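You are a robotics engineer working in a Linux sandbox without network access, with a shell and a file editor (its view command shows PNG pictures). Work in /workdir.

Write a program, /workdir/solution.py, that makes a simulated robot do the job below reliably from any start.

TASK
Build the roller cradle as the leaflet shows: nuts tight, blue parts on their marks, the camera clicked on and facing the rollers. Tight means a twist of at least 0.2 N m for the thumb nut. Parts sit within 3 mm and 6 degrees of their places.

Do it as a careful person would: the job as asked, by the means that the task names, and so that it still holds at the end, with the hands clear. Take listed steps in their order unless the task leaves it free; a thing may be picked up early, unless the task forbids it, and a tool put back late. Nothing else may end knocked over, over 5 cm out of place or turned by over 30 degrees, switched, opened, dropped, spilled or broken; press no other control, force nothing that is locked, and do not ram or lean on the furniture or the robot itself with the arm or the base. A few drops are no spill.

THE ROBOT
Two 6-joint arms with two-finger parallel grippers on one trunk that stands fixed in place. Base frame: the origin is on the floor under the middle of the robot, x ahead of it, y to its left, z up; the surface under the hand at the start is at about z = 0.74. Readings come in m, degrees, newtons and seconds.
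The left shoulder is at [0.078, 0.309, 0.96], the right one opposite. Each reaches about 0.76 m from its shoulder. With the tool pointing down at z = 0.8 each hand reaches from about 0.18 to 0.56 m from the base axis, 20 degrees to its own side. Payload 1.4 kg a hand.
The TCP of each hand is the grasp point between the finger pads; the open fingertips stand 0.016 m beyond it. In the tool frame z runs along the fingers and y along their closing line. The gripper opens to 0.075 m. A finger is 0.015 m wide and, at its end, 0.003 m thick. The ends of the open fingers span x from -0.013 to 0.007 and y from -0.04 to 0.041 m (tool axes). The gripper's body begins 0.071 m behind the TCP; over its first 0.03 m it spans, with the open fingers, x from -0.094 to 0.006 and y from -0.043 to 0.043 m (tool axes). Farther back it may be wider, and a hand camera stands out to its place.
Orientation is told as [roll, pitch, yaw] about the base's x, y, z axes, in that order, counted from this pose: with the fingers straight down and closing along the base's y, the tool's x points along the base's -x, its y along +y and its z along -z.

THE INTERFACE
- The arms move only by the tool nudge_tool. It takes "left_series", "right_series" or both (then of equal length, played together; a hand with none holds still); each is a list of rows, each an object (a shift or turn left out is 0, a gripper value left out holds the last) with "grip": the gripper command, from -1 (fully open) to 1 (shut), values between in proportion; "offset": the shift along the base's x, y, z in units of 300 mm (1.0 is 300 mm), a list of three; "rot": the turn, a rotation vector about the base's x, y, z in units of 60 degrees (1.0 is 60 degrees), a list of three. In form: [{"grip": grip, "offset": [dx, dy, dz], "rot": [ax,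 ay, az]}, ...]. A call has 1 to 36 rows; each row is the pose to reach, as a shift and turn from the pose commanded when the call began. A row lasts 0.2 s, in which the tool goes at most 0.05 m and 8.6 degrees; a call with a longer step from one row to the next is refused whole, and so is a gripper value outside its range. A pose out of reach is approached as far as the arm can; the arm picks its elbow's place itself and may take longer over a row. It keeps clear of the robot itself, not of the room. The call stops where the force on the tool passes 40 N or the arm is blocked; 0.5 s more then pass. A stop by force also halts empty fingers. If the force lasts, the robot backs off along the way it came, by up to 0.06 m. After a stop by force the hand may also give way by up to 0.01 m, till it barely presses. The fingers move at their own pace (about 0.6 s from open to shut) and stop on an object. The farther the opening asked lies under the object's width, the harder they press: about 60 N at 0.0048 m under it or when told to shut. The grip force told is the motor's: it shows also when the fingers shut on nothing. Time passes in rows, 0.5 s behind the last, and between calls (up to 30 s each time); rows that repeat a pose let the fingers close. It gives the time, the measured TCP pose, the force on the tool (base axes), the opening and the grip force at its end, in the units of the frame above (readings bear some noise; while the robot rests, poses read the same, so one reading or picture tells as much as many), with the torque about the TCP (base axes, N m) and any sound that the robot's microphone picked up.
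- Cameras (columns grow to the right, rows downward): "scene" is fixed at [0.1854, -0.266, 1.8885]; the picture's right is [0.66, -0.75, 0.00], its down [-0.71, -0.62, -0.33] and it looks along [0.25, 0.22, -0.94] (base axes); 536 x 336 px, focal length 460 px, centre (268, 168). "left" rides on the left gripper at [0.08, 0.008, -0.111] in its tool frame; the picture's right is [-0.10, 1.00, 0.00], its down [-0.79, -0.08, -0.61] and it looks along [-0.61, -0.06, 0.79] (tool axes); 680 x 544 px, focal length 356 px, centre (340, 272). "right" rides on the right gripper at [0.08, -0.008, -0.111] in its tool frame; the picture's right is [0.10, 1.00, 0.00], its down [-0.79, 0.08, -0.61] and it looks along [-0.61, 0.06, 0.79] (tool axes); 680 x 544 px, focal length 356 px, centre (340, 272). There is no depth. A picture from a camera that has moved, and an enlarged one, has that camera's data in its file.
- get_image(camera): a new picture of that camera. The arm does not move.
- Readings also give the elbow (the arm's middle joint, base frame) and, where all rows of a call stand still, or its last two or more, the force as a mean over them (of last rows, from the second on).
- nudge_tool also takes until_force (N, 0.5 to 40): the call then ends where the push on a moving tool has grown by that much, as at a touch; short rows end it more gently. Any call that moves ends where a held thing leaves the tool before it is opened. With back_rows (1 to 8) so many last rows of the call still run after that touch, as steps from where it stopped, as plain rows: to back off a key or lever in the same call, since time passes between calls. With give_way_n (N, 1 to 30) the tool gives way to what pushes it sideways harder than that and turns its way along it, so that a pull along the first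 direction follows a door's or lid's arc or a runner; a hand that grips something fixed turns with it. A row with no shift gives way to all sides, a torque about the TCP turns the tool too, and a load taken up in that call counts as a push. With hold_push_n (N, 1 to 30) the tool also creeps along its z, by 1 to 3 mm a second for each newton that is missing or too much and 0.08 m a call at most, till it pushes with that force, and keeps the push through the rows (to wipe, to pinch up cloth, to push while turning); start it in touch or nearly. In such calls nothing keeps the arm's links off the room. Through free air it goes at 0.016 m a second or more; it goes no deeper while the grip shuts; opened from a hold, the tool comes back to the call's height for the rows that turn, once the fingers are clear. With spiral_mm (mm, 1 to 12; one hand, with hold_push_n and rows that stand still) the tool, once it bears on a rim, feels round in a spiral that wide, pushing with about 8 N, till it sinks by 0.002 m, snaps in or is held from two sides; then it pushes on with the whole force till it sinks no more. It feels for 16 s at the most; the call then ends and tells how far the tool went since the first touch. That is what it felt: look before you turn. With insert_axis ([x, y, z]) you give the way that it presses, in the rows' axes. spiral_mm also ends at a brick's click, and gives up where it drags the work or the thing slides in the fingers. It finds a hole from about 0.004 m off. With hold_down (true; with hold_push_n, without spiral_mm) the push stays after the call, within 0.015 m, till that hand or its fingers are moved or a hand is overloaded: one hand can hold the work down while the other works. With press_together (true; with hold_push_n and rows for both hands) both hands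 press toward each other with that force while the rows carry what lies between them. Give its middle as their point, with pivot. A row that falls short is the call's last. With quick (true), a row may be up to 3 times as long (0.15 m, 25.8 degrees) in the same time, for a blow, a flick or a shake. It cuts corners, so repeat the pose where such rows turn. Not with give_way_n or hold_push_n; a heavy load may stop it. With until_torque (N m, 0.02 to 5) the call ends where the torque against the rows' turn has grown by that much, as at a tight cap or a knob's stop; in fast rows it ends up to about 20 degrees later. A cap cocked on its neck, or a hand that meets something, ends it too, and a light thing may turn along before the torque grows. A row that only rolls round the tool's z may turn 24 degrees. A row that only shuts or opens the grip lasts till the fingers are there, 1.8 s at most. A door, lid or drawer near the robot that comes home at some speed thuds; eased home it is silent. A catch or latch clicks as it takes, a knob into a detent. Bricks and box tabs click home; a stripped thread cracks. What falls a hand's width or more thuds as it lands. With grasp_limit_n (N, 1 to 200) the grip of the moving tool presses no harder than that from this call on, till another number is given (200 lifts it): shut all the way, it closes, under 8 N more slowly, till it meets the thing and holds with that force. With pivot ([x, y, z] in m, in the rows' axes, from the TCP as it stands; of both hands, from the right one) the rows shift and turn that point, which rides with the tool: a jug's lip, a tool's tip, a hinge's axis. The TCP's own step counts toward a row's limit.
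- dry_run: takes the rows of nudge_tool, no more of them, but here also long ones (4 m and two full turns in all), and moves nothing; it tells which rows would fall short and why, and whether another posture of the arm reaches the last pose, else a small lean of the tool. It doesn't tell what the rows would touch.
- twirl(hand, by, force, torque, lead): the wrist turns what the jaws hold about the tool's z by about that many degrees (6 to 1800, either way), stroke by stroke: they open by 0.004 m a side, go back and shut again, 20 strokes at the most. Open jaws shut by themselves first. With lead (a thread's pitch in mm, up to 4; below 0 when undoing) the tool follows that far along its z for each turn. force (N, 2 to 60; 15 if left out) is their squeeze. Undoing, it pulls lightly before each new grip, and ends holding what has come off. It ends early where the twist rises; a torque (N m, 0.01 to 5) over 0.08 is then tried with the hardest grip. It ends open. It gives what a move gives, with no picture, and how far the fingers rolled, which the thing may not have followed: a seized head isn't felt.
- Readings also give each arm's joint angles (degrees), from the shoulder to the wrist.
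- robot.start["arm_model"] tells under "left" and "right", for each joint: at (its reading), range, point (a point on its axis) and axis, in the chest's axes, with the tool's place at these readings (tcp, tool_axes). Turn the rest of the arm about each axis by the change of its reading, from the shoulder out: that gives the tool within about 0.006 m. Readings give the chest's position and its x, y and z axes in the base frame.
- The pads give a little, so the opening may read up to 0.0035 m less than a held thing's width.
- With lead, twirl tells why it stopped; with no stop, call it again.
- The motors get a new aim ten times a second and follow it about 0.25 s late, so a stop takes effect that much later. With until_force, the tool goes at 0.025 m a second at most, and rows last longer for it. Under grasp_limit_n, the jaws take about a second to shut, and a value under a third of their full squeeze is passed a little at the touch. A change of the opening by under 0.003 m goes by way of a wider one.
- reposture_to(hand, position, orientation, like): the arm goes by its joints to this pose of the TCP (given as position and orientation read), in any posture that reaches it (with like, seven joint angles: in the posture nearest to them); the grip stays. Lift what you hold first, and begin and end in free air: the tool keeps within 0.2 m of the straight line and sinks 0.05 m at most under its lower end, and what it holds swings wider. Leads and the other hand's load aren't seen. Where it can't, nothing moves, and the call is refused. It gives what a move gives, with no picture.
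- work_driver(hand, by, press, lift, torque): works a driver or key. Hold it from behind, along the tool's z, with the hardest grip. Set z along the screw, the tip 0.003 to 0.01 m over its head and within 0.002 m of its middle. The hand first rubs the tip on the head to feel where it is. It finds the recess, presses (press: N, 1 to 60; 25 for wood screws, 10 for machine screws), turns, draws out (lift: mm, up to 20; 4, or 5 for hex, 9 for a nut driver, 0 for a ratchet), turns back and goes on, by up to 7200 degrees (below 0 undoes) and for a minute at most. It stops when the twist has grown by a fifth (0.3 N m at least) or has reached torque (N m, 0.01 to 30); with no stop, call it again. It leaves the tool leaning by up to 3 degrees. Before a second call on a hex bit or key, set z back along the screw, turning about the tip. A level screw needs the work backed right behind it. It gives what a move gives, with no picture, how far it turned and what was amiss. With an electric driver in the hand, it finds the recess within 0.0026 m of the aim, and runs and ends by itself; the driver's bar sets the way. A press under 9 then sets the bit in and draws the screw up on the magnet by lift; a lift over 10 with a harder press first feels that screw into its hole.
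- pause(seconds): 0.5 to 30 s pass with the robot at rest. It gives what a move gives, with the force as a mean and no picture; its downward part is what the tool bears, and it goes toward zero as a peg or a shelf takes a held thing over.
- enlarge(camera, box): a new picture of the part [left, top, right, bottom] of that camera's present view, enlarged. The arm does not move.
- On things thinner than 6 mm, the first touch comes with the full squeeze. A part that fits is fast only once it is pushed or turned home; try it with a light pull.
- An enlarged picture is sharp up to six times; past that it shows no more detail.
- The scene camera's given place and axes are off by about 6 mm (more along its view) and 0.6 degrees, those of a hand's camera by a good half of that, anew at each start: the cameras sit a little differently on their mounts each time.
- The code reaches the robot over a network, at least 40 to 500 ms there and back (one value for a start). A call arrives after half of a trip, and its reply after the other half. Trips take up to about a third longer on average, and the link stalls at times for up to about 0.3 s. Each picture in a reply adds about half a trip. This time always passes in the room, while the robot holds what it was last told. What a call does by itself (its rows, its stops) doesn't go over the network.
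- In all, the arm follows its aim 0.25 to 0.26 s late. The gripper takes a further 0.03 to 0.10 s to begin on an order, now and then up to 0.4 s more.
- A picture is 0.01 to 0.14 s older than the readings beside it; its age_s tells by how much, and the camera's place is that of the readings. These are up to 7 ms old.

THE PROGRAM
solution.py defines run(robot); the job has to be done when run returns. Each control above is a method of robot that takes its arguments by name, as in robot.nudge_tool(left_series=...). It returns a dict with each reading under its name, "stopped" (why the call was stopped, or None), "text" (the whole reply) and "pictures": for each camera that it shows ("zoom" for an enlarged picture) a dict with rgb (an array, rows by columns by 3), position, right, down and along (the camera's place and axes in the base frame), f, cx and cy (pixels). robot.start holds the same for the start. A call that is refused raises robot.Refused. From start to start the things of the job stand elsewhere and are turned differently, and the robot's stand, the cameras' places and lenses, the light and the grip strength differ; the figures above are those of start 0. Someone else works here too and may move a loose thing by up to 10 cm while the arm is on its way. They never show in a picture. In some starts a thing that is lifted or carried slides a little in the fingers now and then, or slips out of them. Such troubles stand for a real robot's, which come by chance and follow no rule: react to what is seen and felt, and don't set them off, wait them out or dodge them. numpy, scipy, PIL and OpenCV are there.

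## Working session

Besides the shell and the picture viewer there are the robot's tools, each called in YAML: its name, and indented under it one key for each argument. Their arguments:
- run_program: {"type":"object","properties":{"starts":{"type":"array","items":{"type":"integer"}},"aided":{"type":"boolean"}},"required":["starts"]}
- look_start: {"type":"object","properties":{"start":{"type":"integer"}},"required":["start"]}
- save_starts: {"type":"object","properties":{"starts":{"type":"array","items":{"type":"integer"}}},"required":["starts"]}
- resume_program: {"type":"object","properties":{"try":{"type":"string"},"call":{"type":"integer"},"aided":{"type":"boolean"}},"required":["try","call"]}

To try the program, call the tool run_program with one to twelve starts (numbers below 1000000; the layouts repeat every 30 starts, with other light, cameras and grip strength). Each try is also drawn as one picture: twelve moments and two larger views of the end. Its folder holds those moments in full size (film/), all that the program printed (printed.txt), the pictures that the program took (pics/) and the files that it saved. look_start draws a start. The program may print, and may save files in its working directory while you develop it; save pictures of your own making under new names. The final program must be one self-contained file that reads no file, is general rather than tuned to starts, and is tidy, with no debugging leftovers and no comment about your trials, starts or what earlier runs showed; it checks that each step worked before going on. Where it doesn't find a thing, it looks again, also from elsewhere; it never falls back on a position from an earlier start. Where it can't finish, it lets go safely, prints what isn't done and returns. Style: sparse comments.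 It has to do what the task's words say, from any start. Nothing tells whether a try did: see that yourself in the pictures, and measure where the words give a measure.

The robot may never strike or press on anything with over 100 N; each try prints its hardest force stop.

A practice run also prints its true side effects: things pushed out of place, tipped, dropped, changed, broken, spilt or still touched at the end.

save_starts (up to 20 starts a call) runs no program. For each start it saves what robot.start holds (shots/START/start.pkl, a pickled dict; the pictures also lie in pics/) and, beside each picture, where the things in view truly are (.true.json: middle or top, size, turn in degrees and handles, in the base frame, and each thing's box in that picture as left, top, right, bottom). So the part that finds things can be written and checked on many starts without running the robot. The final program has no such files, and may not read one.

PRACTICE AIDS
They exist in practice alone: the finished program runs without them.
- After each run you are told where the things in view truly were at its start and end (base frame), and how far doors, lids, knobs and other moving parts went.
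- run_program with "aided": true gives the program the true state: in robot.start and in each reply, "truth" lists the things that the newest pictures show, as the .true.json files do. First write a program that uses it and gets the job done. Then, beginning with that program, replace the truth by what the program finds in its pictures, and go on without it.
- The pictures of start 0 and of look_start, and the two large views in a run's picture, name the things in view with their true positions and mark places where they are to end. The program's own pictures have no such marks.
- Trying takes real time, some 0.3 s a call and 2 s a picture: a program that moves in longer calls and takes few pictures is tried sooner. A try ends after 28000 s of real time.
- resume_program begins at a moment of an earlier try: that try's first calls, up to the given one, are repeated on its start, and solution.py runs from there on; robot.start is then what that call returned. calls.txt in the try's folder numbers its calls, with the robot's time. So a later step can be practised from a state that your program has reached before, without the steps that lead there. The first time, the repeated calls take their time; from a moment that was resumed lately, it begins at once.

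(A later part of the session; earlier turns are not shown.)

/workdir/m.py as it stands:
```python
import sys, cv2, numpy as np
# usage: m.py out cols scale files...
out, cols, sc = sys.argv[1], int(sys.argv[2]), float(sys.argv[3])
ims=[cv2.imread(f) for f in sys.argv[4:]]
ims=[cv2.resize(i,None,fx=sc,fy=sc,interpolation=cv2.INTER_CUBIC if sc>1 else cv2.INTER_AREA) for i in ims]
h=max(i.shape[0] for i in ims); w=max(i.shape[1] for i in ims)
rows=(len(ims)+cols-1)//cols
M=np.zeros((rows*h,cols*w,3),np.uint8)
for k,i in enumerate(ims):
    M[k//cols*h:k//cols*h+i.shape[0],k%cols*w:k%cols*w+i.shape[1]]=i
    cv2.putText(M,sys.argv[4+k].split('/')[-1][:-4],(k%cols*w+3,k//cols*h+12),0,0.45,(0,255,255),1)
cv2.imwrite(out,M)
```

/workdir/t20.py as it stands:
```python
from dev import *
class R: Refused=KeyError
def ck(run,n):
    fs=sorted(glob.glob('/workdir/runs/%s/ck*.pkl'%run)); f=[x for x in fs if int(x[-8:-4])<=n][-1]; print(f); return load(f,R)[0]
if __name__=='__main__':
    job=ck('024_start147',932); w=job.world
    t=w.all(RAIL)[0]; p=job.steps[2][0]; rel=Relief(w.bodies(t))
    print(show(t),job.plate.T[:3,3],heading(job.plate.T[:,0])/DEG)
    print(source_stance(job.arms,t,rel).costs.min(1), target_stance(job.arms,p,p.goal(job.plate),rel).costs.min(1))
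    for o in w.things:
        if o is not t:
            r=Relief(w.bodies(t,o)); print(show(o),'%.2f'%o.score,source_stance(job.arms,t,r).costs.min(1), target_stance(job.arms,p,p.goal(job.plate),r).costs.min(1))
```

```bash
cd /workdir; cat src/l_eyes.py; grep -v "nudge_tool$\|enlarge$\|get_image$" runs/046_start263/calls.txt | head -40
```

```text
# ---------------------------------------------------------------- looking

class Eyes:
    """Keeps the world and the arms' calibration in step with the pictures."""

    def __init__(self, robot):
        self.robot, self.world = robot, World()
        self.arms = [Arm(robot, 'left'), Arm(robot, 'right')]
        self.plate, self.surveyed, self.recent, self.lost = None, False, [], None

    def travel(self, arm, q, opening=None):
        for other in self.arms:
            if other is not arm and q is not arm.home:
                self.park(other)
        if arm.parked:
            arm.anchor()
        way = plan_way(arm, Relief(self.world.bodies(arm.held)), q, opening or arm.gap)
        arm.glide(np.vstack([arm.eased(a, b) for a, b in zip(way, way[1:])]), opening)

    def park(self, arm):
        if not arm.parked:
            self.travel(arm, arm.home)

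    def scene_view(self):
        """The scene camera's picture, pieced together from enlargements."""
        view = View(self.robot.get_image(camera='scene')['pictures']['scene'])
        size = np.array(view.rgb.shape[1::-1])
        k = int(np.clip(math.ceil(1000 * norm(view.T[:3, 3] - (0.5, 0, TABLE_Z)) / view.f), 2, 4))
        table = view.project(GRID[16:310:7, 30:-50:9]).reshape(-1, 2)
        tiles, counts = np.unique(table * k // size, axis=0, return_counts=True)
        view.rgb = cv2.resize(view.rgb, None, fx=k, fy=k, interpolation=cv2.INTER_CUBIC)
        for tile in tiles[(counts > 8) & (tiles >= 0).all(1) & (tiles < k).all(1)].astype(int):
            left, top, right, bottom = box = np.concatenate([tile * size, (tile + 1) * size])
            sharp = np.asarray(self.robot.enlarge(camera='scene', box=(box / k).tolist())['pictures']['zoom']['rgb'])
            coarse = view.rgb[top:bottom, left:right]
            coarse[:] = np.minimum(cv2.resize(sharp, size) * coarse.mean((0, 1)) / sharp.mean((0, 1)), 255)
        view.f, view.c = view.f * k, (view.c + 0.5) * k - 0.5
        return view

    def robot_bodies(self, looking=None):
        bodies = [body for arm in self.arms if arm is not looking for body in arm.bodies()]
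        if looking:
            bodies += finger_bodies(looking.tool, looking.gap) + [(PALM, looking.tool), (DECK, looking.cal.base)]
        return bodies

    def blockers(self, arm, *but):
        if arm.held:
            arm.held.T = arm.carried
        others = [t.body for t in self.world.things if t not in but and t.kind not in (PLATE, BOARD)]
        return self.robot_bodies(arm) + others

    def see_fingers(self, arm, view):
        cal, tool = arm.cal, arm.tool
        H = np.eye(cal.x.size)[6 * cal.CAMERA:6 * cal.CAMERA + 6]
        B = -lever(-view.T[:3, 3]) @ np.kron(np.eye(2), tool[:3, :3]) @ cal.doubt(H)
        freedoms = [(B, (0, 1)), (freedom(tool[:3, 3], 0.5, 0.3), (0, 1))]
        fit = Fit(view, finger_bodies(tool, arm.gap), freedoms, [(PALM, tool)])
        if fit.search().refine().support.min() > 0.4:
            cal.learn(H, fit.x[:6], fit.cov[:6, :6])
            view.T = arm.tool @ cal.mount

    def see(self, arm, view, things, least=0.5):
        """Fits the things and the camera's pose together; gives the first one's score, or None if it is hidden."""
        first, blockers = things[0], self.blockers(arm, *things)
        bodies = [(t.shape, self.world.settled(t)) for t in things]
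        if colour_match(view, *bodies[0], blockers)[1] < (0.08 if first is self.plate else 0.2):
            return None
        freedoms = [(loose_freedom(*bodies[k], t.doubt, t.level), [k]) for k, t in enumerate(things) if t.doubt]
        freedoms += [(slide(self.plate.T[:3, 0] * 2.5), [k])
                     for k, t in enumerate(things) if t.built and t.kind in RIDERS]
        H = arm.cal.sensitivity(*arm.state)
        freedoms.append((-lever(-arm.tool[:3, 3]) @ arm.cal.doubt(H), range(len(things))))
        fit = best_fit(view, bodies, freedoms, blockers)
        score = fit.support[0] * ramp(colour_match(view, first.shape, fit.poses()[0], blockers)[0], 0.2, 0.55)
        if score > least:
            arm.cal.learn(H, fit.x[-6:], fit.cov[-6:, -6:])
            before, view.T = view.T, arm.tool @ arm.cal.mount
            for thing, T, support in zip(things, fit.poses(), fit.support):
                if thing.doubt and support > least:
                    thing.T = view.T @ inv(before) @ T
            if first.kind is RAIL and first.level and not first.built:
                first.T = by_its_ends(view, first.T, blockers)
        return score

    def see_hold(self, arm, view):
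        """Finds how the held thing sits in the fingers; while it is partly hidden, only a clear shift counts."""
        tool, thing, blockers = arm.tool, arm.held, self.blockers(arm, arm.held)
        if not arm.holding:
            raise Trouble(f'the {thing.kind.name} has slipped')
        fits, sinking = [], unit(tool[:3, 1] * tool[2, 1] - EZ) * MM
        for k, drop in ((1, 0), (3, 0), (3, 8), (3, 16), (3, 24), (3, 32)):
            B = freedom(apply(tool, PAD), np.array([1.5 * k, 0.6, 1.5 * k]), np.array([1.2, 3.5 * k, 1.2]), tool)
            fits.append(best_fit(view, [(thing.shape, shifted(arm.carried, sinking * drop))], [(B, [0])], blockers))
            most = max(f.seen[0] for f in fits) + 1
            merits = [f.support[0] * (f.seen[0] / most) ** 0.25 - 0.02 * n for n, f in enumerate(fits)]
            if merits[-1] > 0.7 + 0.06 * (k > 1):
                break
        fit = fits[np.argmax(merits)]
        if fit.support[0] < 0.4:
            raise Trouble(f'the {thing.kind.name} is not seen in the fingers')
        whole, shown = (colour_match(view, *thing.body, b)[1] for b in (self.robot_bodies(arm), blockers))
        if shown > 0.85 * whole or fit.change() > 0.1 * DEG:
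            arm.hold = inv(tool) @ thing.kind.nearest_twin(fit.poses()[0], arm.carried)

    def look(self, arm, point=None, zoom=1):
        view = arm.picture(point, zoom)
        built = [t for t in self.world.things if t.built and t is not arm.held and view.shows(t.centre)
                 and (t.kind not in RIDERS or norm(t.centre - view.T[:3, 3]) < 0.25)]
        self.see(arm, view, [self.plate] + built)
        for thing in built:
            if thing.kind.colour == BLUE:
                self.see(arm, view, [thing], 0.7)
        if arm.held:
            self.see_hold(arm, view)
        return view

    def review(self, arm, view, things):
        """Corrects these things by the picture, and forgets those that are not there."""
        for thing in things:
            near = norm(thing.centre - view.T[:3, 3]) < 0.42
            if near and colour_match(view, *thing.body, self.blockers(arm, thing))[1] > 0.5:
                score = self.see(arm, view, [thing], 0.6) or 0
                if score > 0.6:
                    thing.doubt = min(thing.doubt, 3)
                elif score < 0.4 and thing.kind in PARTS:
                    self.world.things.remove(thing)
                    self.lost = thing.centre

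    def scan(self, arm, view):
        """Goes over all that a hand's picture shows."""
        world = self.world
        self.review(arm, view, [t for t in world.things if not t.built and t.kind not in (PLATE, LEAFLET)])
        finder = Finder(world, view, self.robot_bodies(arm), self.recent)
        self.recent = self.recent[-2:] + [(view, finder.robot)]
        finder.find([BOARD], 0.08, 0.012, 0.55, 2)
        finder.find_parts(0.62)
        finder.find_on_plate()
        world.unchecked *= 1 - sample(finder.unexplained, view.project(GRID)) * view.shows(GRID, 50) * (
            np.linalg.norm(GRID - view.T[:3, 3], axis=-1) < 0.42)

    def look_at(self, point, distance, roll=0):
        """Brings the nearer hand's camera over the point; gives that arm, or None."""
        for arm in sorted(self.arms, key=lambda a: norm(point - ARM_BASE[a.side]) + 0.1 * norm(point - a.tool[:3, 3])):
            q = plan_view(arm, Relief(self.world.bodies()), point, distance, roll)
            if q is not None:
                self.travel(arm, q, OPEN)
                return arm

    def scan_at(self, point, distance=0.28):
        arm = self.look_at(point, distance)
        if arm:
            self.scan(arm, self.look(arm))
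        self.world.unchecked[np.linalg.norm((GRID - point) * FLAT, axis=-1) < 0.06] = 0

    def hunt(self, point):
        """Looks at a place from several sides, as long as parts lack."""
        for aside in ((0, 0, 0), (0, 0.1, 0), (0, -0.1, 0), (-0.08, 0, 0)):
            self.scan_at(point + aside, 0.26)
            rough = any(t.doubt > 3 for t in self.world.things if norm(t.centre - point) < 0.05)
            if not rough and not self.world.lacking(PARTS):
                break

    def calibrate(self, arm):
        for x, distance, roll in ((60, 0.3, 0), (0, 0.26, 70), (110, 0.24, -70), (60, 0.22, 20)):
            point = apply(self.plate.T, -EX * arm.sign * x * MM)
            q = plan_view(arm, Relief(self.world.bodies()), point, distance, roll * arm.sign)
            if q is not None:
                self.travel(arm, q, 0.05)
                view = arm.picture()
                self.see_fingers(arm, view)
                seen = (self.see(arm, view, [self.plate]) or 0) > 0.5
                if seen and self.lettering(view, 1) > 3 * self.lettering(view, -1) + 0.01:
                    self.plate.T = self.plate.T @ PLATE.twins[1]
                if roll == 20:
                    self.scan(arm, view)

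    def lettering(self, view, side):
        """How much print runs along that side of the plate; the names of its marks belong on the -y side."""
        band = np.array(list(itertools.product(range(-160, 160), side * np.arange(49, 59), [0])))
        band = apply(self.plate.T, band * MM)
        ink = cv2.morphologyEx(view.tones[..., 2], cv2.MORPH_TOPHAT, np.ones((5, 5)))
        return (sample(ink, view.project(band)) * view.shows(band)).mean()

    def find_plate(self, view):
        world = self.world
        Finder(world, view, self.robot_bodies()).find_furniture()
        Finder(world, view, []).find_furniture()
        for arm in self.arms:
            if world.lacking([PLATE, LEAFLET]):
                self.travel(arm, LOOKOUT * (-arm.sign, 1, 1, 1, 1, 1), OPEN)
                Finder(world, arm.picture(), self.robot_bodies(arm)).find_furniture()
                self.park(arm)
        if world.lacking([PLATE]):
            raise Trouble('the plate is not found')
        self.plate = world.all(PLATE)[0]
        T = PLATE.nearest_twin(self.plate.T, standing(0, 0, 0, -math.pi / 2))
        self.plate.T, self.plate.doubt = standing(*T[:2, 3], PLATE_TOP, heading(T[:, 0])), 0

    def overview(self):
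        for arm in self.arms:
            self.park(arm)
        world, view = self.world, self.scene_view()
        if self.plate is None:
            self.find_plate(view)
        for thing in [t for t in world.loose if bare_at(view, t)]:
            world.things.remove(thing)
        finder = Finder(world, view, self.robot_bodies())
        finder.find_parts(Finder.GOOD)
        finder.find_parts()
        strange = Finder(world, view, []).unexplained * (1 - view.colours[..., WOOD])
        world.unchecked = cv2.erode(np.where(view.shows(GRID), sample(strange, view.project(GRID)), 1), None)

    def search(self, kinds):
        """Looks closely at what is only roughly known and, while one of these kinds lacks, at what is not yet seen."""
        world, tried = self.world, []
        likely = (REACH < 0.77) & (GRID[..., 0] > 0.19) & (np.abs(GRID[..., 1]) < 0.62)
        for _ in range(24):
            hand = max(self.arms, key=lambda a: norm(a.q - a.home)).tool[:3, 3]
            rough = [t for t in world.things if t.doubt > 3 and t.kind is not LEAFLET and t not in tried]
            low = Relief(world.bodies()).under(GRID, 4) < PLATE_TOP + MM
            unseen = world.unchecked * likely * (0.3 + world.table) * low
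            unseen = cv2.GaussianBlur(unseen, (0, 0), 12)
            if rough:
                tried.append(min(rough, key=lambda t: norm(t.centre - hand)))
                self.scan_at(np.mean([t.centre for t in rough if norm(t.centre - tried[-1].centre) < 0.17], axis=0))
                if tried[-1].doubt > 3 and tried[-1].kind in PARTS:
                    world.things = [t for t in world.things if t is not tried[-1]]
                    self.hunt(tried[-1].centre)
            elif world.lacking(kinds) and unseen.max() > 0.02:
                self.scan_at(GRID[np.unravel_index(unseen.argmax(), unseen.shape)])
            else:
                return

    def survey(self):
        self.overview()
        for arm in self.arms:
            self.calibrate(arm)
        self.surveyed = True
        self.search(PARTS)
1 0.8 s reposture_to
2 1.7 s reposture_to
15 16.3 s reposture_to
25 50.0 s reposture_to
38 86.2 s reposture_to
44 97.8 s reposture_to
50 111.0 s reposture_to
85 162.5 s reposture_to
102 193.2 s reposture_to
129 232.5 s reposture_to
163 284.2 s reposture_to
192 330.1 s reposture_to
211 355.8 s reposture_to
319 546.6 s reposture_to
427 748.4 s reposture_to
509 907.9 s reposture_to
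527 935.3 s reposture_to
689 1206.2 s reposture_to
740 1284.6 s reposture_to
813 1384.2 s reposture_to
939 1546.1 s reposture_to
```

```bash
cd /workdir; cmp solution.py runs/046_start257/solution.py && echo same; P=runs/046_start257/pics; python3 m.py v/a.png 4 0.62 $P/1026_right.png $P/1062_right.png $P/1064_right.png $P/1067_right.png $P/1071_right.png $P/1073_right.png $P/1079_zoom.png $P/1090_zoom.png $P/1103_zoom.png $P/1116_left.png $P/1177_right.png $P/1188_zoom.png
```

```text
same
```

View /workdir/v/a.png

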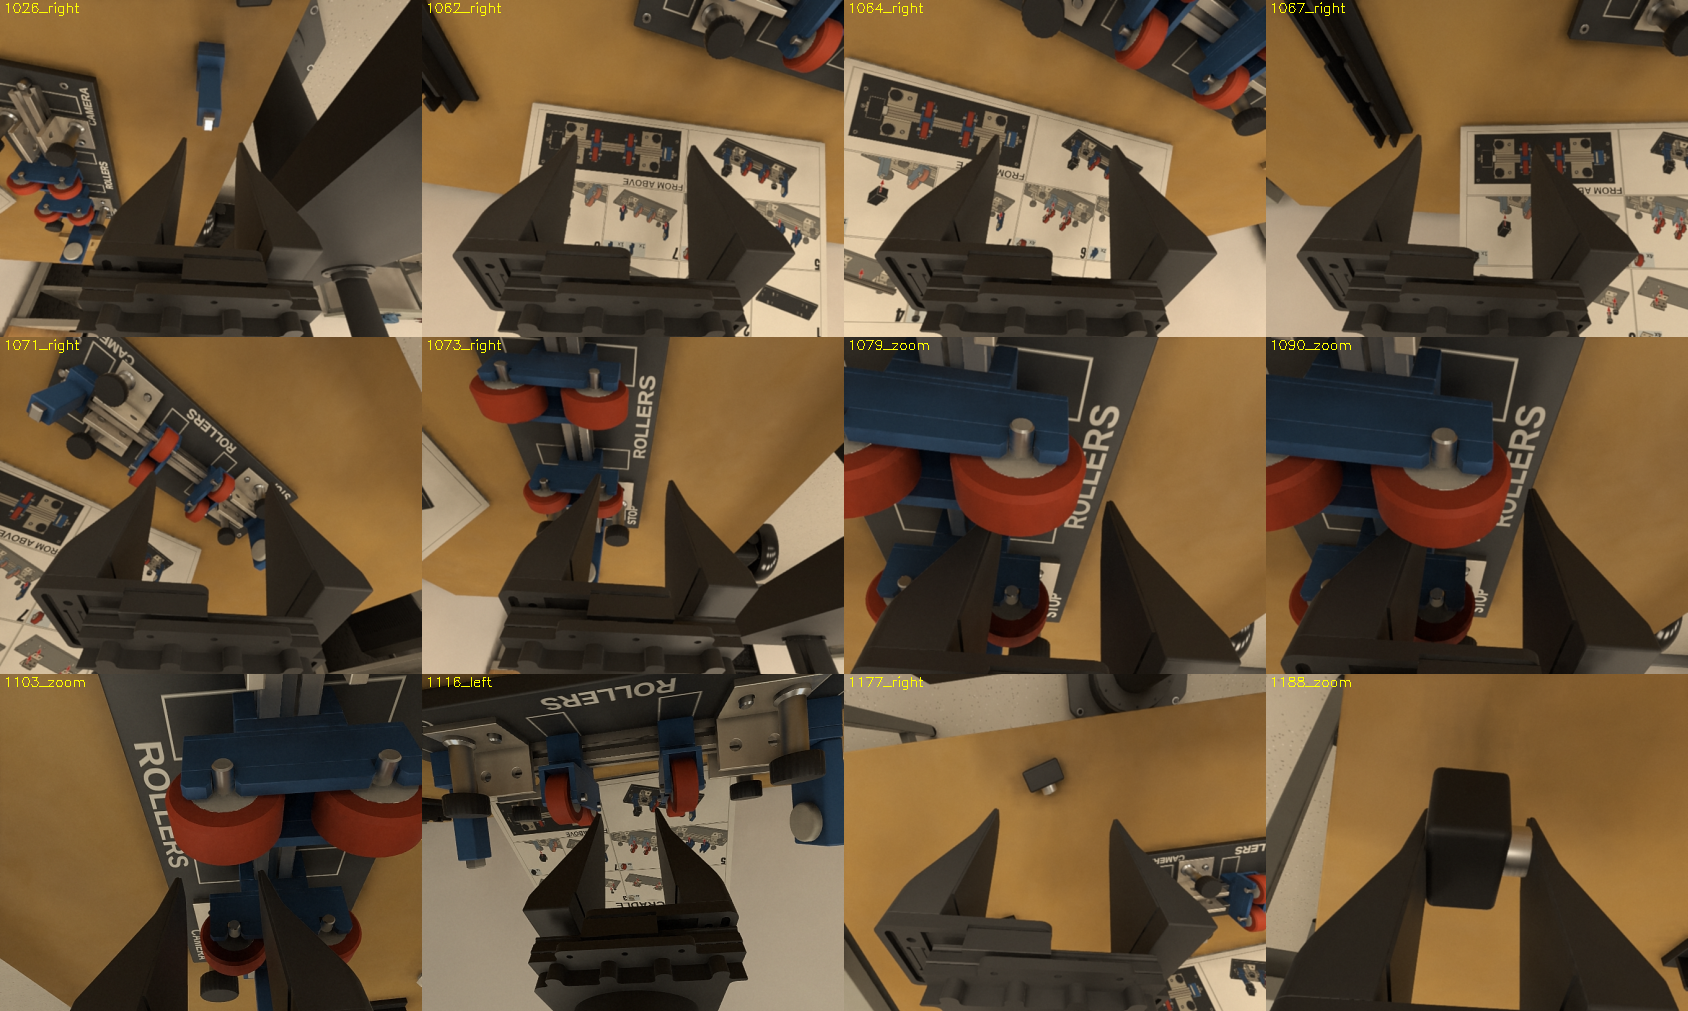

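```bash
cd /workdir; cat src/h_find.py
```

```text
# ---------------------------------------------------------------- finding things

CELL = 2.5 * MM
GRID = np.stack(np.meshgrid(np.arange(0.1, 1.0, CELL), np.arange(-0.8, 0.8, CELL), TABLE_Z, indexing='ij'), -1)[:, :, 0]
FLAT = np.array([1, 1, 0])
REACH = np.min([np.linalg.norm((GRID - base) * FLAT, axis=-1) for base in ARM_BASE.values()], axis=0)


def cell_of(points):
    index = np.round((np.asarray(points)[..., :2] - GRID[0, 0, :2]) / CELL)
    index = np.clip(index, 0, np.array(GRID.shape[:2]) - 1).astype(int)
    return index[..., 0], index[..., 1]


def loose_freedom(shape, T, doubt, level=True):
    turn = min(doubt * MM / shape.radius / DEG, 12)
    rise, tilt = (0.7, 0.4) if level else (min(doubt, 5), min(turn, 6))
    return freedom(apply(T, shape.centre), np.array([doubt, doubt, rise]), np.array([tilt, tilt, turn]))


def in_sight(view, points, blockers):
    seen = view.shows(points)
    for shape, T in blockers:
        seen[seen] = ~shape.hides(T, view.T[:3, 3], points[seen])
    return seen


def colour_match(view, shape, T, blockers, strict=False):
    """How well the picture has the thing's materials, and how much of the thing is in sight."""
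    points, colours = shape.skin_in_sight(T, view.T[:3, 3])
    points = apply(T, points)
    seen = in_sight(view, points, blockers)
    if seen.sum() < 5:
        return 0.0, 0.0
    pixels = view.project(points[seen])
    found = likeness(sample(view.colours[..., :3], pixels), sample(view.colours[..., 3:], pixels))
    match = found[np.arange(seen.sum()), colours[seen]]
    main = colours[seen] == shape.solids[0].colour
    return float(min(match.mean(), match[main].mean() if strict and main.mean() > 0.25 else 1)), float(seen.mean())


def by_its_ends(view, T, blockers):
    """The rail's pose, moved along its length if a steep view shows an end far from where T has it."""
    steps = np.arange(-350, 351)
    line = apply(T, RAIL.shape.centre + np.outer(steps, EX) * MM) + EZ * 10 * MM
    seen = in_sight(view, line, blockers) & (np.abs(unit(line - view.T[:3, 3]) @ T[:3, 0]) < 0.6)
    colours = sample(view.colours, view.project(line))
    sums = np.convolve((colours[:, METAL] - colours[:, WOOD]) * seen, np.ones(311), 'same') - 0.1 * np.abs(steps)
    if sums.max() < sums[steps == 0] + 25:
        return T
    body = RAIL.shape, T @ pose(EX * steps[sums.argmax()] * MM)
    return Fit(view, [body], [(slide(T[:3, 0] * 7), [0])], blockers).search().refine().poses()[0]


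def bare_at(view, thing):
    points = apply(thing.T, thing.shape.skin[0])
    return (sample(view.colours[..., WOOD], view.project(points)) * view.shows(points)).mean() > 0.8


def likeness(*layers):
    """Bare metal mirrors the table and the plate; blue looks black in the shade."""
    colours = np.concatenate(layers, -1)
    colours[..., BLUE] += 0.35 * colours[..., BLACK]
    mirrored = 0.75 * (1 - colours[..., BLUE] - colours[..., RED]) - 0.3 * colours[..., BLACK]
    colours[..., METAL] = np.maximum(colours[..., METAL], mirrored)
    return colours


class World:
    """What is known of the table and the things on it."""

    def __init__(self):
        self.things, self.refuted = [], []
        self.bare = np.zeros(GRID.shape[:2], np.uint8)
        self.table = np.ones(GRID.shape[:2], np.uint8)
        self.unchecked = np.ones(GRID.shape[:2], np.float32)

    def all(self, kind):
        return [t for t in self.things if t.kind is kind]

    @property
    def loose(self):
        return [t for t in self.things if t.kind in PARTS and not t.built]

    def lacking(self, kinds):
        return [k for k in kinds if len(self.all(k)) < k.count]

    def bodies(self, *but):
        return [t.body for t in self.things if t not in but]

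    def refute(self, thing):
        self.things.remove(thing)
        self.refuted.append(thing)

    def floor(self, point):
        under = np.array([point[0], point[1], TABLE_Z + 6 * MM])
        raised = any(t.shape.solids[0].distance(apply(inv(t.T), under)) < 0 for t in self.all(PLATE) + self.all(BOARD))
        return PLATE_TOP if raised else TABLE_Z

    def settled(self, thing):
        """The thing's pose, put flat on its floor if it lies loose and level."""
        kind, centre = thing.kind, thing.centre
        if thing.built or not thing.level or kind is PLATE:
            return thing.T
        floor = self.floor(centre) if kind in PARTS else TABLE_Z
        if kind is ROLLER and any(RACK.shape.outer.distance(apply(inv(t.T), centre)) < 0.004 for t in self.all(RACK)):
            floor += SLOTS[0][2, 3] - ROLLER.rests[0][2, 3]
        twins = thing.T @ kind.twins
        rest = max(kind.rests, key=lambda r: (twins[:, 2, :3] @ r[2, :3]).max())
        twin = twins[np.argmax(twins[:, 2, :3] @ rest[2, :3])]
        return kind.nearest_twin(standing(*centre[:2], floor, heading((twin @ inv(rest))[:, 0])) @ rest, thing.T)

    def bears(self, shape, T):
        """Whether the shape's middle lies amid the places where it touches something."""
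        points = apply(T, np.vstack([shape.corners, shape.skin[0]]))
        gaps = np.min([points[:, 2] - TABLE_Z] + [s.distance(apply(inv(P), points)) for s, P in self.bodies()], axis=0)
        touching = points[gaps < 6 * MM] - apply(T, shape.centre)
        amid = (touching @ circle((0, 0, 0), 2, 1).T).max(0, initial=-1).min() > -6 * MM
        return amid and points[:, 2].min() > TABLE_Z - 6 * MM

    def has_room(self, shape, T):
        skin, centre = apply(T, shape.skin[0]), apply(T, shape.centre)
        return self.table[cell_of(centre)] and not any(
            (t.shape.distance(apply(inv(t.T), skin)) < -2 * MM).mean() > 0.1
            or t.shape is shape and norm(t.centre - centre) < 0.012
            for t in self.things)

    def note_table(self, view):
        wood = (sample(view.colours[..., WOOD], view.project(GRID)) > 0.5) & view.shows(GRID)
        self.bare |= cv2.morphologyEx(wood.astype(np.uint8), cv2.MORPH_OPEN, np.ones((3, 3)))
        labels = cv2.connectedComponents(cv2.morphologyEx(self.bare, cv2.MORPH_OPEN, np.ones((15, 15))))[1]
        middle = (np.abs(GRID[..., :2] - (0.55, 0)) < (0.2, 0.45)).all(-1)
        wide = np.isin(labels, labels[middle & (labels > 0)])
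        if wide.any():
            outline = cv2.convexHull(cv2.findNonZero(wide.astype(np.uint8)))
            self.table = cv2.fillConvexPoly(np.zeros_like(self.bare), outline, 1)


def paint(image, view, shape, T, margin, value):
    for solid in shape.solids:
        corners = apply(T, solid.corners + margin * np.sign(solid.corners - solid.centre))
        if ((corners - view.T[:3, 3]) @ view.T[:3, 2]).min() > 0.005:
            cv2.fillConvexPoly(image, cv2.convexHull(view.project(corners).astype(np.int32)), value)


class Finder:
    """Searches one picture for things that the world still lacks; witnesses: other (picture, robot's bodies)."""
    SIZE, SLIDE = 120, 22
    GOOD, FAIR = 0.72, 0.55

    def __init__(self, world, view, robot, witnesses=()):
        self.world, self.view, self.robot, self.witnesses = world, view, robot, witnesses
        self.unexplained = np.ones(view.rgb.shape[:2], np.float32)
        world.note_table(view)
        for plate in world.all(PLATE):
            paint(self.unexplained, view, *plate.body, 2 * MM, 0.5)
        for body in robot + world.bodies(*world.all(BOARD), *world.all(PLATE)):
            self.explain(*body)

    def explain(self, shape, T):
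        paint(self.unexplained, self.view, shape, T, 2 * MM, 0)

    def fresh(self, colour):
        """The pixels of this material that nothing known accounts for; the plate accounts for black alone."""
        return self.view.colours[..., colour] * (self.unexplained > (0.7 if colour == BLACK else 0.2))

    def blobs(self, colour, size, height):
        """How much each place of the table stands out as an unexplained patch of this material."""
        grid = GRID + EZ * height
        patch = sample(self.fresh(colour), self.view.project(grid)) * self.view.shows(grid)
        inner, outer = (cv2.blur(patch, (int(k * size / CELL) | 1,) * 2) for k in (1, 5))
        behind = cell_of(self.view.at_height(self.view.project(grid), TABLE_Z))
        return cv2.blur(inner - outer, (5, 5)) * self.world.table * (self.world.table[behind] if colour == METAL else 1)

    def guesses(self, kind, rests, seed, yaws=None):
        """The likeliest poses near the seed, by sliding each look of the thing over the picture."""
        reach = max(kind.shape.radius, 0.035) * 2.1
        view = self.view.cut(seed, reach, self.SIZE)
        maps = np.concatenate([1 / (1 + (edge_maps(view.tones) / 1.5) ** 2), likeness(view.colours).transpose(2, 0, 1)])
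        maps = np.pad(maps, [(0, 0)] + [(self.SLIDE, self.SLIDE)] * 2)
        windows = np.lib.stride_tricks.sliding_window_view(maps, (2 * self.SLIDE + 1,) * 2, (1, 2))
        pixel, floor, found = view.project(seed), self.world.floor(seed), []

        def vote(layers, uv):
            u, v = np.clip(np.round(uv), 0, self.SIZE - 1).astype(int).T
            return windows[layers, v, u].mean(0)

        for rest in rests:
            height = floor + apply(rest, kind.shape.centre)[2]
            place = view.at_height(pixel, height)
            all_round = np.arange(0, 360 / kind.repeats(rest) - 1, 10 if reach < 0.15 else 6) * DEG
            for yaw in all_round if yaws is None else yaws:
                T = standing(*place[:2], floor, yaw) @ rest
                points, tangents, skin, colours = kind.look((view.T[:3, 3] - place) @ T[:3, :3])
                uv = view.project(apply(T, points))
                along = view.project(apply(T, points + tangents * MM)) - uv
                layers = np.round(np.arctan2(along[:, 0], -along[:, 1]) / math.pi * 8).astype(int) % 8
                score = vote(layers, uv) * vote(8 + colours, view.project(apply(T, skin)))
                v, u = np.unravel_index(score.argmax(), score.shape)
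                middle = view.at_height(pixel + (u - self.SLIDE, v - self.SLIDE), height)
                found.append((float(score[v, u]), shifted(T, middle - place), rest, yaw))
        return sorted(found, key=lambda f: -f[0])

    def landings(self, kind, T, level):
        """The pose moved along the line of sight onto the floor and, if it leans, onto what stands there."""
        view, shape = self.view, kind.shape
        middle, low = apply(T, shape.centre), apply(T, shape.corners)[:, 2].min() - 0.004 * (not level)
        heights = middle[2] - low + self.world.floor(middle) + np.arange(1 if level else 27) * 3 * MM
        poses = np.array([shifted(T, view.at_height(view.project(middle), h) - middle) for h in heights])
        if level:
            return poses if kind in PARTS else [T]
        clear = Relief(self.world.bodies()).spares(poses, shape.skin[0], 0, -6).argmax()
        return poses[[0, clear] if clear > 3 else [0]]

    def judge(self, kind, T, level):
        world, shape, eye, middle = self.world, kind.shape, self.view.T[:3, 3], apply(T, kind.shape.centre)
        others = [t.body for t in world.things if t.kind not in (PLATE, BOARD)]
        views = [(self.view, self.robot)] + [
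            (view, robot) for view, robot in self.witnesses
            if (shape.radius < 0.07 or not level) and norm(view.T[:3, 3] - eye) > 0.05
            and norm(view.T[:3, 3] - middle) < 0.42 and colour_match(view, shape, T, robot + others)[1] > 0.55]
        B = loose_freedom(shape, T, 0.05 * shape.radius / MM)
        if not level:
            B = np.hstack([B, freedom(apply(T, shape.centre), 0, 10), slide(unit(middle - eye) * 6)])
        scores = {}
        for view, robot in views * min(len(views), 2):
            fit = Fit(view, [(shape, T)], [(B, [0])], robot + others)
            rough = view not in scores and (scores or shape.radius > 0.07 or not level)
            T = (fit.search(4, 300) if rough else fit).refine((5, 3, 2, 2)).poses()[0]
            T = self.slid(T) if kind is RAIL else T
            match, share = colour_match(view, shape, T, robot + others, True)
            scores[view] = fit.support[0] * ramp(match, 0.3, 0.72) * (share > 0.5)
            depth = slide(unit(middle - view.T[:3, 3]) * 4 * (not level))
            B = np.hstack([B @ np.linalg.cholesky(fit.cov), loose_freedom(shape, T, 1.2, level), depth])
        if (not world.has_room(shape, T) or kind in PARTS and REACH[cell_of(apply(T, shape.centre))] > 0.85
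                or not level and (len(views) < 2 or not world.bears(shape, T))):
            return Thing(kind, T, 0)
        thing = Thing(kind, T, np.mean(list(scores.values())) - min(1.5 * self.leftover(kind, T), 0.2))
        thing.level = level or (np.abs(difference(world.settled(thing), T)) < 5 * UNITS).all()
        if len(views) > 1:
            thing.doubt = 3.0
        else:
            thing.score -= 0.15 * sum(t.kind is kind and norm(t.centre - thing.centre) < 0.012 for t in world.refuted)
        return thing

    def slid(self, T):
        """The rail's pose, moved along its length to where most of it is."""
        steps = np.arange(-350, 351)
        line = apply(T, RAIL.shape.centre + np.outer(steps, EX) * MM) + EZ * 10 * MM
        metal = sample(np.where(self.unexplained > 0.2, self.view.colours[..., METAL], 0.5), self.view.project(line))
        sums = np.convolve(np.where(self.view.shows(line), metal, 0.5), np.ones(311), 'same')
        return T @ pose(EX * steps[sums.argmax()] * MM)

    def leftover(self, kind, T):
        """The share of the thing's surroundings that has its colour and belongs to nothing else."""
        ring = np.zeros(self.unexplained.shape, np.uint8)
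        paint(ring, self.view, kind.shape, T, 7 * MM, 1)
        paint(ring, self.view, kind.shape, T, 2 * MM, 0)
        return float(self.fresh(kind.colour)[ring > 0].sum() / (ring.sum() + 1))

    def best_near(self, kinds, seed, posture):
        """posture: 0 upright, 1 toppled, 2 leaning on something."""
        found = [(f, k) for k in kinds for f in self.guesses(k, (k.rests[:1], k.rests[1:], k.props)[posture], seed)]
        found.sort(key=lambda f: -f[0][0])
        tried, things = [], []
        for (score, T, rest, yaw), kind in found:
            if len(tried) == 4 + 2 * posture or score < max(0.25, (0.75, 0.75, 0.5)[posture] * found[0][0][0]):
                break
            if not any(kind is k and kind.angle(T, other) < 25 * DEG for k, other in tried):
                tried.append((kind, T))
                T = self.guesses(kind, [rest], apply(T, kind.shape.centre), yaw + np.arange(-3, 4) * 3 * DEG)[0][1]
                things += [self.judge(kind, T, posture < 2) for T in self.landings(kind, T, posture < 2)]
        return things

    def take(self, kinds, seed, least, postures=3):
        things = []
        for posture in range(min(postures, 3 if self.witnesses else 2)):
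            if max((t.score for t in things), default=0) < 0.75:
                for thing in self.best_near(kinds, seed, posture):
                    thing.score -= (posture > 0) * (0.05 if thing.kind is NUT or self.witnesses else 0.15)
                    things.append(thing)
        best = max(things, key=lambda t: t.score, default=None)
        if best and best.score > least:
            self.world.things.append(best)
            if best.kind is not BOARD:
                self.explain(*best.body)
            return best

    def find(self, kinds, size, height=0.025, least=FAIR, patience=5):
        spent = np.ones(GRID.shape[:2], np.float32)
        while patience and self.world.lacking(kinds):
            blobs = self.blobs(kinds[0].colour, size, height) * spent
            i, j = np.unravel_index(blobs.argmax(), blobs.shape)
            if blobs[i, j] < 0.15:
                break
            if not self.take(self.world.lacking(kinds), GRID[i, j] + EZ * height, least):
                cv2.circle(spent, (int(j), int(i)), int(max(size, 0.025) / CELL), 0, -1)
                patience -= 1

    def find_leaflet(self):
        """By the line on which it stands, since its top is often out of the picture."""
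        view, world, found = self.view, self.world, []
        paper = (1 - 2 * view.colours[..., WOOD] - 0.4 * view.colours[..., BLACK]) * self.unexplained
        paper = sample(paper, view.project(GRID)) * view.shows(GRID) * world.table
        for yaw in np.arange(-80, 81, 2) * DEG:
            x, y = np.tensordot(rot(EZ * -yaw)[:2, :2], np.mgrid[-100:101, -100:101] * CELL / MM, 1)
            sheet, before = ((np.abs(x - middle) < 15) & (np.abs(y) < 212) for middle in (15, -15))
            score = cv2.filter2D(paper, -1, (sheet / sheet.sum() - before / before.sum()) / 2)
            found.append((score.max(), standing(*GRID[np.unravel_index(score.argmax(), score.shape)], yaw)))
        score, T = max(found, key=lambda f: f[0])
        if score > 0.65:
            world.things.append(Thing(LEAFLET, T))
            self.explain(LEAFLET.shape, T)

    def find_furniture(self):
        self.find([PLATE], 0.11, 0.012)
        if self.world.lacking([LEAFLET]):
            self.find_leaflet()
        self.find([BOARD], 0.08, 0.012, 0.4, 2)

    def find_parts(self, least=FAIR):
        world = self.world
        if world.lacking([RACK]):
            self.find([FULL_RACK], 0.05, least=0.45, patience=3)
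            for full in world.all(FULL_RACK):
                world.things.remove(full)
                world.things += [Thing(RACK, full.T)] + [Thing(ROLLER, full.T @ slot) for slot in SLOTS]
        else:
            self.find([ROLLER], 0.015, 0.015, least)
        self.find([SADDLE, STOP, POST], 0.025, 0.04, least, 8)
        self.find([RAIL], 0.02, 0.02, least, 8)
        self.find([CAMERA, NUT], 0.022, 0.03, least, 6)
        self.find([BRACKET], 0.025, 0.02, least, 8)

    def find_on_plate(self):
        """Black parts don't stand out there, so it is searched all over; a nut's stem mirrors the black."""
        world = self.world
        for plate in world.all(PLATE):
            for x, y in itertools.product(range(-140, 141, 40), (-40, 0, 40)):
                seed = apply(plate.T, np.array([x, y, 26]) * MM)
                if self.view.shows(seed) and not self.take(world.lacking([NUT, CAMERA]), seed, 0.65):
                    self.take(world.lacking([NUT]), seed, 0.52, postures=1)
```

```bash
cd /workdir; cat stub.sh; cat t40.py | head -40; ls dev* ; sed -n 1,140p dev.py 2>/dev/null | cut -c1-170
```

```text
#!/bin/bash
# stub.sh [checkpoint] [limit] [upto]
ck=${1:+,\'$1\'}
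printf "import sys; sys.path.insert(0,'/workdir')\nfrom dev import *\nS.limit=${2:-9}; S.upto=${3:-99}\ndef run(robot): main(robot,full$ck)\n" > /workdir/solution.py
from t20 import *
import lib,re,dev
S.f=open('/dev/null','w'); lib.best_fit=dev._bf
SWAP=pose(np.array([0,-20,20])*MM,[[-1,0,0],[0,0,1],[0,1,0]])
def picks(run):
    L=open('/workdir/runs/%s/log.txt'%run).read().split('\n')
    for i,l in enumerate(L):
        m=re.search(r'> pick <bracket \[(.*?)\]',l)
        if not m: continue
        p=np.array(m[1].split(),float)*MM; ns=[]
        for k in L[i+1:i+80]:
            if '> pick' in k: break
            if 'fit bracket' in k and int(k[:4]) not in ns: ns.append(int(k[:4]))
        yield p,ns[:2]
def case(run,p,n):
    job,arm,v=snap(run,n)
    job.see(arm,v,[job.plate])
    t=min(job.world.all(BRACKET),key=lambda t:norm(t.centre-p))
    s=job.see(arm,v,[t]); return job,arm,v,t,s
if __name__=='__main__':
    ims=[]
    for a in sys.argv[1:]:
        run,n=a.split(':')
        p,ns=next(x for x in picks(run) if x[1] and x[1][0]==int(n))
        job,arm,v,t,s=case(run,p,ns[-1]); bl=job.blockers(arm,t)
        for T in (t.T,t.T@SWAP):
            ims.append(draw(Fit(v,[(t.shape,T)],[(loose_freedom(t.shape,T,1.5,False),[0])],bl).refine((3,2,2,1)),2,1.2,0))
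    save('a',tile(ims,4,(380,330)))
dev.py
# dev harness: logging, overlays, checkpoints
import sys, os, io, time, pickle, traceback, functools, resource
os.environ['OPENBLAS_NUM_THREADS']='1'
import lib
from lib import *
cv2.setNumThreads(1)
S=type('S',(),{})(); S.n=0; S.t=0; S.pic=0; S.depth=0; S.job=None; S.f=None; S.truth=None; S.ck=0
def log(*a):
    if S.f is None: S.f=open('log.txt','a',buffering=1)
    print('%4d %6.1f %s'%(S.n,S.t,' '*S.depth)+' '.join(str(x) for x in a),file=S.f)
def f1(v,n=1): return '['+' '.join('%.*f'%(n,x) for x in np.ravel(v))+']'
class Rob:
    def __init__(s,r): s.r=r; s.start=r.start; s.Refused=r.Refused
    def __getattr__(s,name):
        f=getattr(s.r,name)
        def g(**k):
            S.n+=1
            try: r=f(**k)
            except s.Refused as e: log('REFUSED',name,e); raise
            S.t=r.get('t',S.t) or S.t; S.last=r
            if r.get('truth'): S.truth=r['truth']
            if name in('get_image','enlarge'): S.pic+=1
            else:
                h=k.get('hand') or ('left' if 'left_series' in k else 'right')
                x=[l for l in r['text'].replace('\n','. ').split('. ') if any(w in l.lower() for w in('sound','heard','click','thud','crack','reach'))]
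                log('.',name[:5],h[0],len(k.get(h+'_series',())),f1(np.array(r[h+'_position'])*1e3),'F',f1(r[h+'_force'],0),'Tz %.2f'%r[h+'_ft_torque'][2],'gap %.1f %.0fN
            return r
        return g
def show(x):
    if isinstance(x,Thing): return '<%s %s>'%(x.kind.name,f1(x.centre*1e3,0))
    if isinstance(x,Place): return '<at %s %s>'%(x.kind.name,f1(x.local[:2,3]*1e3,0))
    if isinstance(x,Arm): return x.side
    if isinstance(x,Carry): return '<carry %s %.1f w%.0f o%.0f lean %.0f to %s>'%(x.arm.side,x.cost,x.width*1e3,x.opening*1e3,lean_of(x.start@x.grasp)/DEG,f1(x.end[:3,3]*
    if isinstance(x,(float,np.floating)): return '%.4g'%x
    if isinstance(x,(bool,np.bool_,int,str)): return str(x)
    if isinstance(x,(tuple,list)) and x and isinstance(x[0],(Thing,Carry,Place)): return show(x[0])
    return ''
def trace(o,*names):
    for n in names:
        if not hasattr(o,n): continue
        def mk(f,n):
            def g(*a,**k):
                log('>',n,*[s for s in map(show,a) if s]); S.depth+=1; c=time.process_time()
                try: r=f(*a,**k)
                except Trouble as e:
                    if not hasattr(e,'told'): e.told=1; log('TROUBLE',e); S.troubles+=['%d %s'%(S.n,str(e)[:40])]*(str(e)!='injected')
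                    if len(S.troubles)>S.limit: raise Enough()
                    raise
                finally: S.depth-=1
                c=time.process_time()-c
                if show(r) or c>3: log('<',n,show(r),'cpu %.0f'%c if c>3 else '')
                return r
            return g
        setattr(o,n,mk(getattr(o,n),n))
KINDS=PARTS+[PLATE,LEAFLET,BOARD,RACK,FULL_RACK]
def nm(s): return next((k.name.split()[-1] for k in KINDS if k.shape is s),'?')
_bf=lib.best_fit
def bf(view,bodies,freedoms,blockers,*a,**k):
    fit=_bf(view,bodies,freedoms,blockers,*a,**k); n=nm(bodies[0][0])
    os.makedirs('o',exist_ok=True); cv2.imwrite('o/%04d_%s.jpg'%(S.n,n),draw(fit)[...,::-1],[cv2.IMWRITE_JPEG_QUALITY,90])
    c=pose(bodies[0][0].centre) if n!='plate' else inv(bodies[0][1])@view.T@pose(EZ*.15)
    log('fit',n,'sup %.2f seen %d'%(fit.support[0],fit.seen[0]),'d',f1(difference(fit.poses()[0]@c,bodies[0][1]@c)/UNITS),'x2 %.0f'%(fit.x@fit.x))
    return fit
lib.best_fit=bf
_st=Arm.settle
def st(self,T,allowed=(0.8,0.8,1,1,1,1),point=PAD,*a,**k):
    n=S.n; m0=self.miss(T,point,np.ones(6))[0]; r=_st(self,T,allowed,point,*a,**k); log('settle',S.n-n,f1(m0),'->',f1(self.miss(T,point,np.ones(6))[0]),'' if r else 'FAIL
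Arm.settle=st
_sd=Arm.send
def sd(self,aims,opening=None,**o):
    q0,a0,t0=self.q,self.aim,S.t; r=_sd(self,aims,opening,**o)
    with open('sends.pkl','ab') as f: pickle.dump((S.n,self.side,t0,S.t,q0,a0,np.array(aims),self.q,self.held and self.held.kind.name,self.resting(self.q)-self.q,r,[x.nam
    return r
S.drops=0; S.late=1; S.p={}; S.rng=np.random.default_rng()
def inject(self,aims,opening=None,**o):
    names=[x.name for x in traceback.extract_stack()[-14:-1]]
    if S.drops and self.held and self.holding and ('travel' in names or 'pick' in names or 'bring' in names) and len(aims)>3 and 'recover' not in names and S.rng.random()
        S.drops-=1; k=int(S.rng.integers(2,len(aims))); name=self.held.kind.name
        r=sd(self,aims[:k],opening,**o)
        if r: return r
        log('INJECT',name,f1(self.carried[:3,3]*1e3,0)); S.troubles.append('%d DROP %s'%(S.n,name))
        sd(self,[self.aim],self.gap+0.012); sd(self,[self.aim],0); self.anchor()
        return 'injected'
    return sd(self,aims,opening,**o)
Arm.send=inject
_pic=Arm.picture
def pic(self,*a,**k):
    v=_pic(self,*a,**k); os.makedirs('s',exist_ok=True)
    with open('s/%04d.pkl'%S.n,'wb') as f:
        w=S.job.world; b,t=w.bare,w.table; w.bare,w.table=np.packbits(b),np.packbits(t)
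        Pk(f).dump((S.job,self.side,v.T,v.f,v.c,cv2.imencode('.jpg',v.rgb,[cv2.IMWRITE_JPEG_QUALITY,97,cv2.IMWRITE_JPEG_SAMPLING_FACTOR,0x111111])[1])); w.bare,w.table=b,
    return v
Arm.picture=pic
class Pk(pickle.Pickler):
    def persistent_id(s,o):
        if isinstance(o,Rob): return 'r'
        if o is getattr(S.job,'recent',0): return 'e'
        if isinstance(o,Kind): return 'k%d'%KINDS.index(o)
        if isinstance(o,Shape): return 's%d'%[k.shape for k in KINDS].index(o)
def load(path,robot=None):
    class U(pickle.Unpickler):
        def persistent_load(s,p): return [] if p=='e' else robot if p=='r' else KINDS[int(p[1:])] if p[0]=='k' else KINDS[int(p[1:])].shape
    return U(open(path,'rb')).load()
def snap(run,n):
    job,side,T,f,c,jpg=load(glob.glob('/workdir/runs/%s/s/%04d.pkl'%(run,n))[0]); v=View.__new__(View); v.T,v.f,v.c,v.rgb=T,f,c,cv2.imdecode(jpg,1)
    w=job.world; w.bare,w.table=[np.unpackbits(x).reshape(GRID.shape[:2]) for x in (w.bare,w.table)]
    return job,job.arms[side=='right'],v
def checkpoint(extra=None):
    with open('ck%04d.pkl'%S.n,'wb') as f: Pk(f).dump((S.job,extra))
    log('CHECKPOINT',S.n)
trace(Job,'survey','calibrate','choose','pick','bring','align','press','let_go','seat','build','travel','set_down','recover','screw','stroke','tighten','search','inspect'
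trace(Arm,'twist')
trace(lib,'plan_carry')
class Enough(BaseException): pass
S.limit=6; S.troubles=[]
_nm=Job.next_move
def nmv(job):
    if not any(p.tried for p in job.places): log('world',*['%s%.0f/%.0f'%(show(t),t.score*100,t.doubt) for t in job.world.things],'lack',[k.name for k in job.world.lackin
    checkpoint()
    if sum(bool(p.thing) for p in job.places)>=S.upto: raise Enough()
    return _nm(job)
Job.next_move=nmv; S.upto=99
_fill=Place.fill
def fill(p,t):
    _fill(p,t); P=S.job.plate; log('BUILT',show(p),f1(difference(inv(P.T)@t.T,inv(P.T)@p.kind.nearest_twin(p.mark(P),t.T))/UNITS))
Place.fill=fill
lib.print=lambda *a: (log('PRINT',*a), 'again' in a[0] or print(*a))
def full(job,x=None):
    job.assemble(); job.withdraw()
def main(robot,fn,ck=None):
    r=Rob(robot); t0=time.time()
    try:
        if ck: S.job,extra=load(glob.glob('/workdir/runs/'+ck)[0],r); S.n=int(ck[-8:-4])
        else:
            if 'left' not in r.start['pictures']: r.start['pictures']={s:robot.get_image(camera=s)['pictures'][s] for s in ('left','right')}
            S.job,extra=Job(r),None
            for a in S.job.arms: a.first_view.rgb=np.zeros(a.first_view.rgb.shape[:2]+(0,),np.uint8)
        fn(S.job,extra)
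    except (Exception,Enough): log(traceback.format_exc()); print(traceback.format_exc().strip().split('\n')[-1][:100])
    print(S.troubles,end=' ')
```

```bash
cd /workdir; P=runs/046_start257/pics; F=$(ls $P | grep png | sort -n | awk -F_ '$1>0 && $1<75' | grep -v zoom | head -20 | sed "s#^#$P/#"); python3 m.py v/a.png 5 0.5 $F
```

```text
(no output)
```

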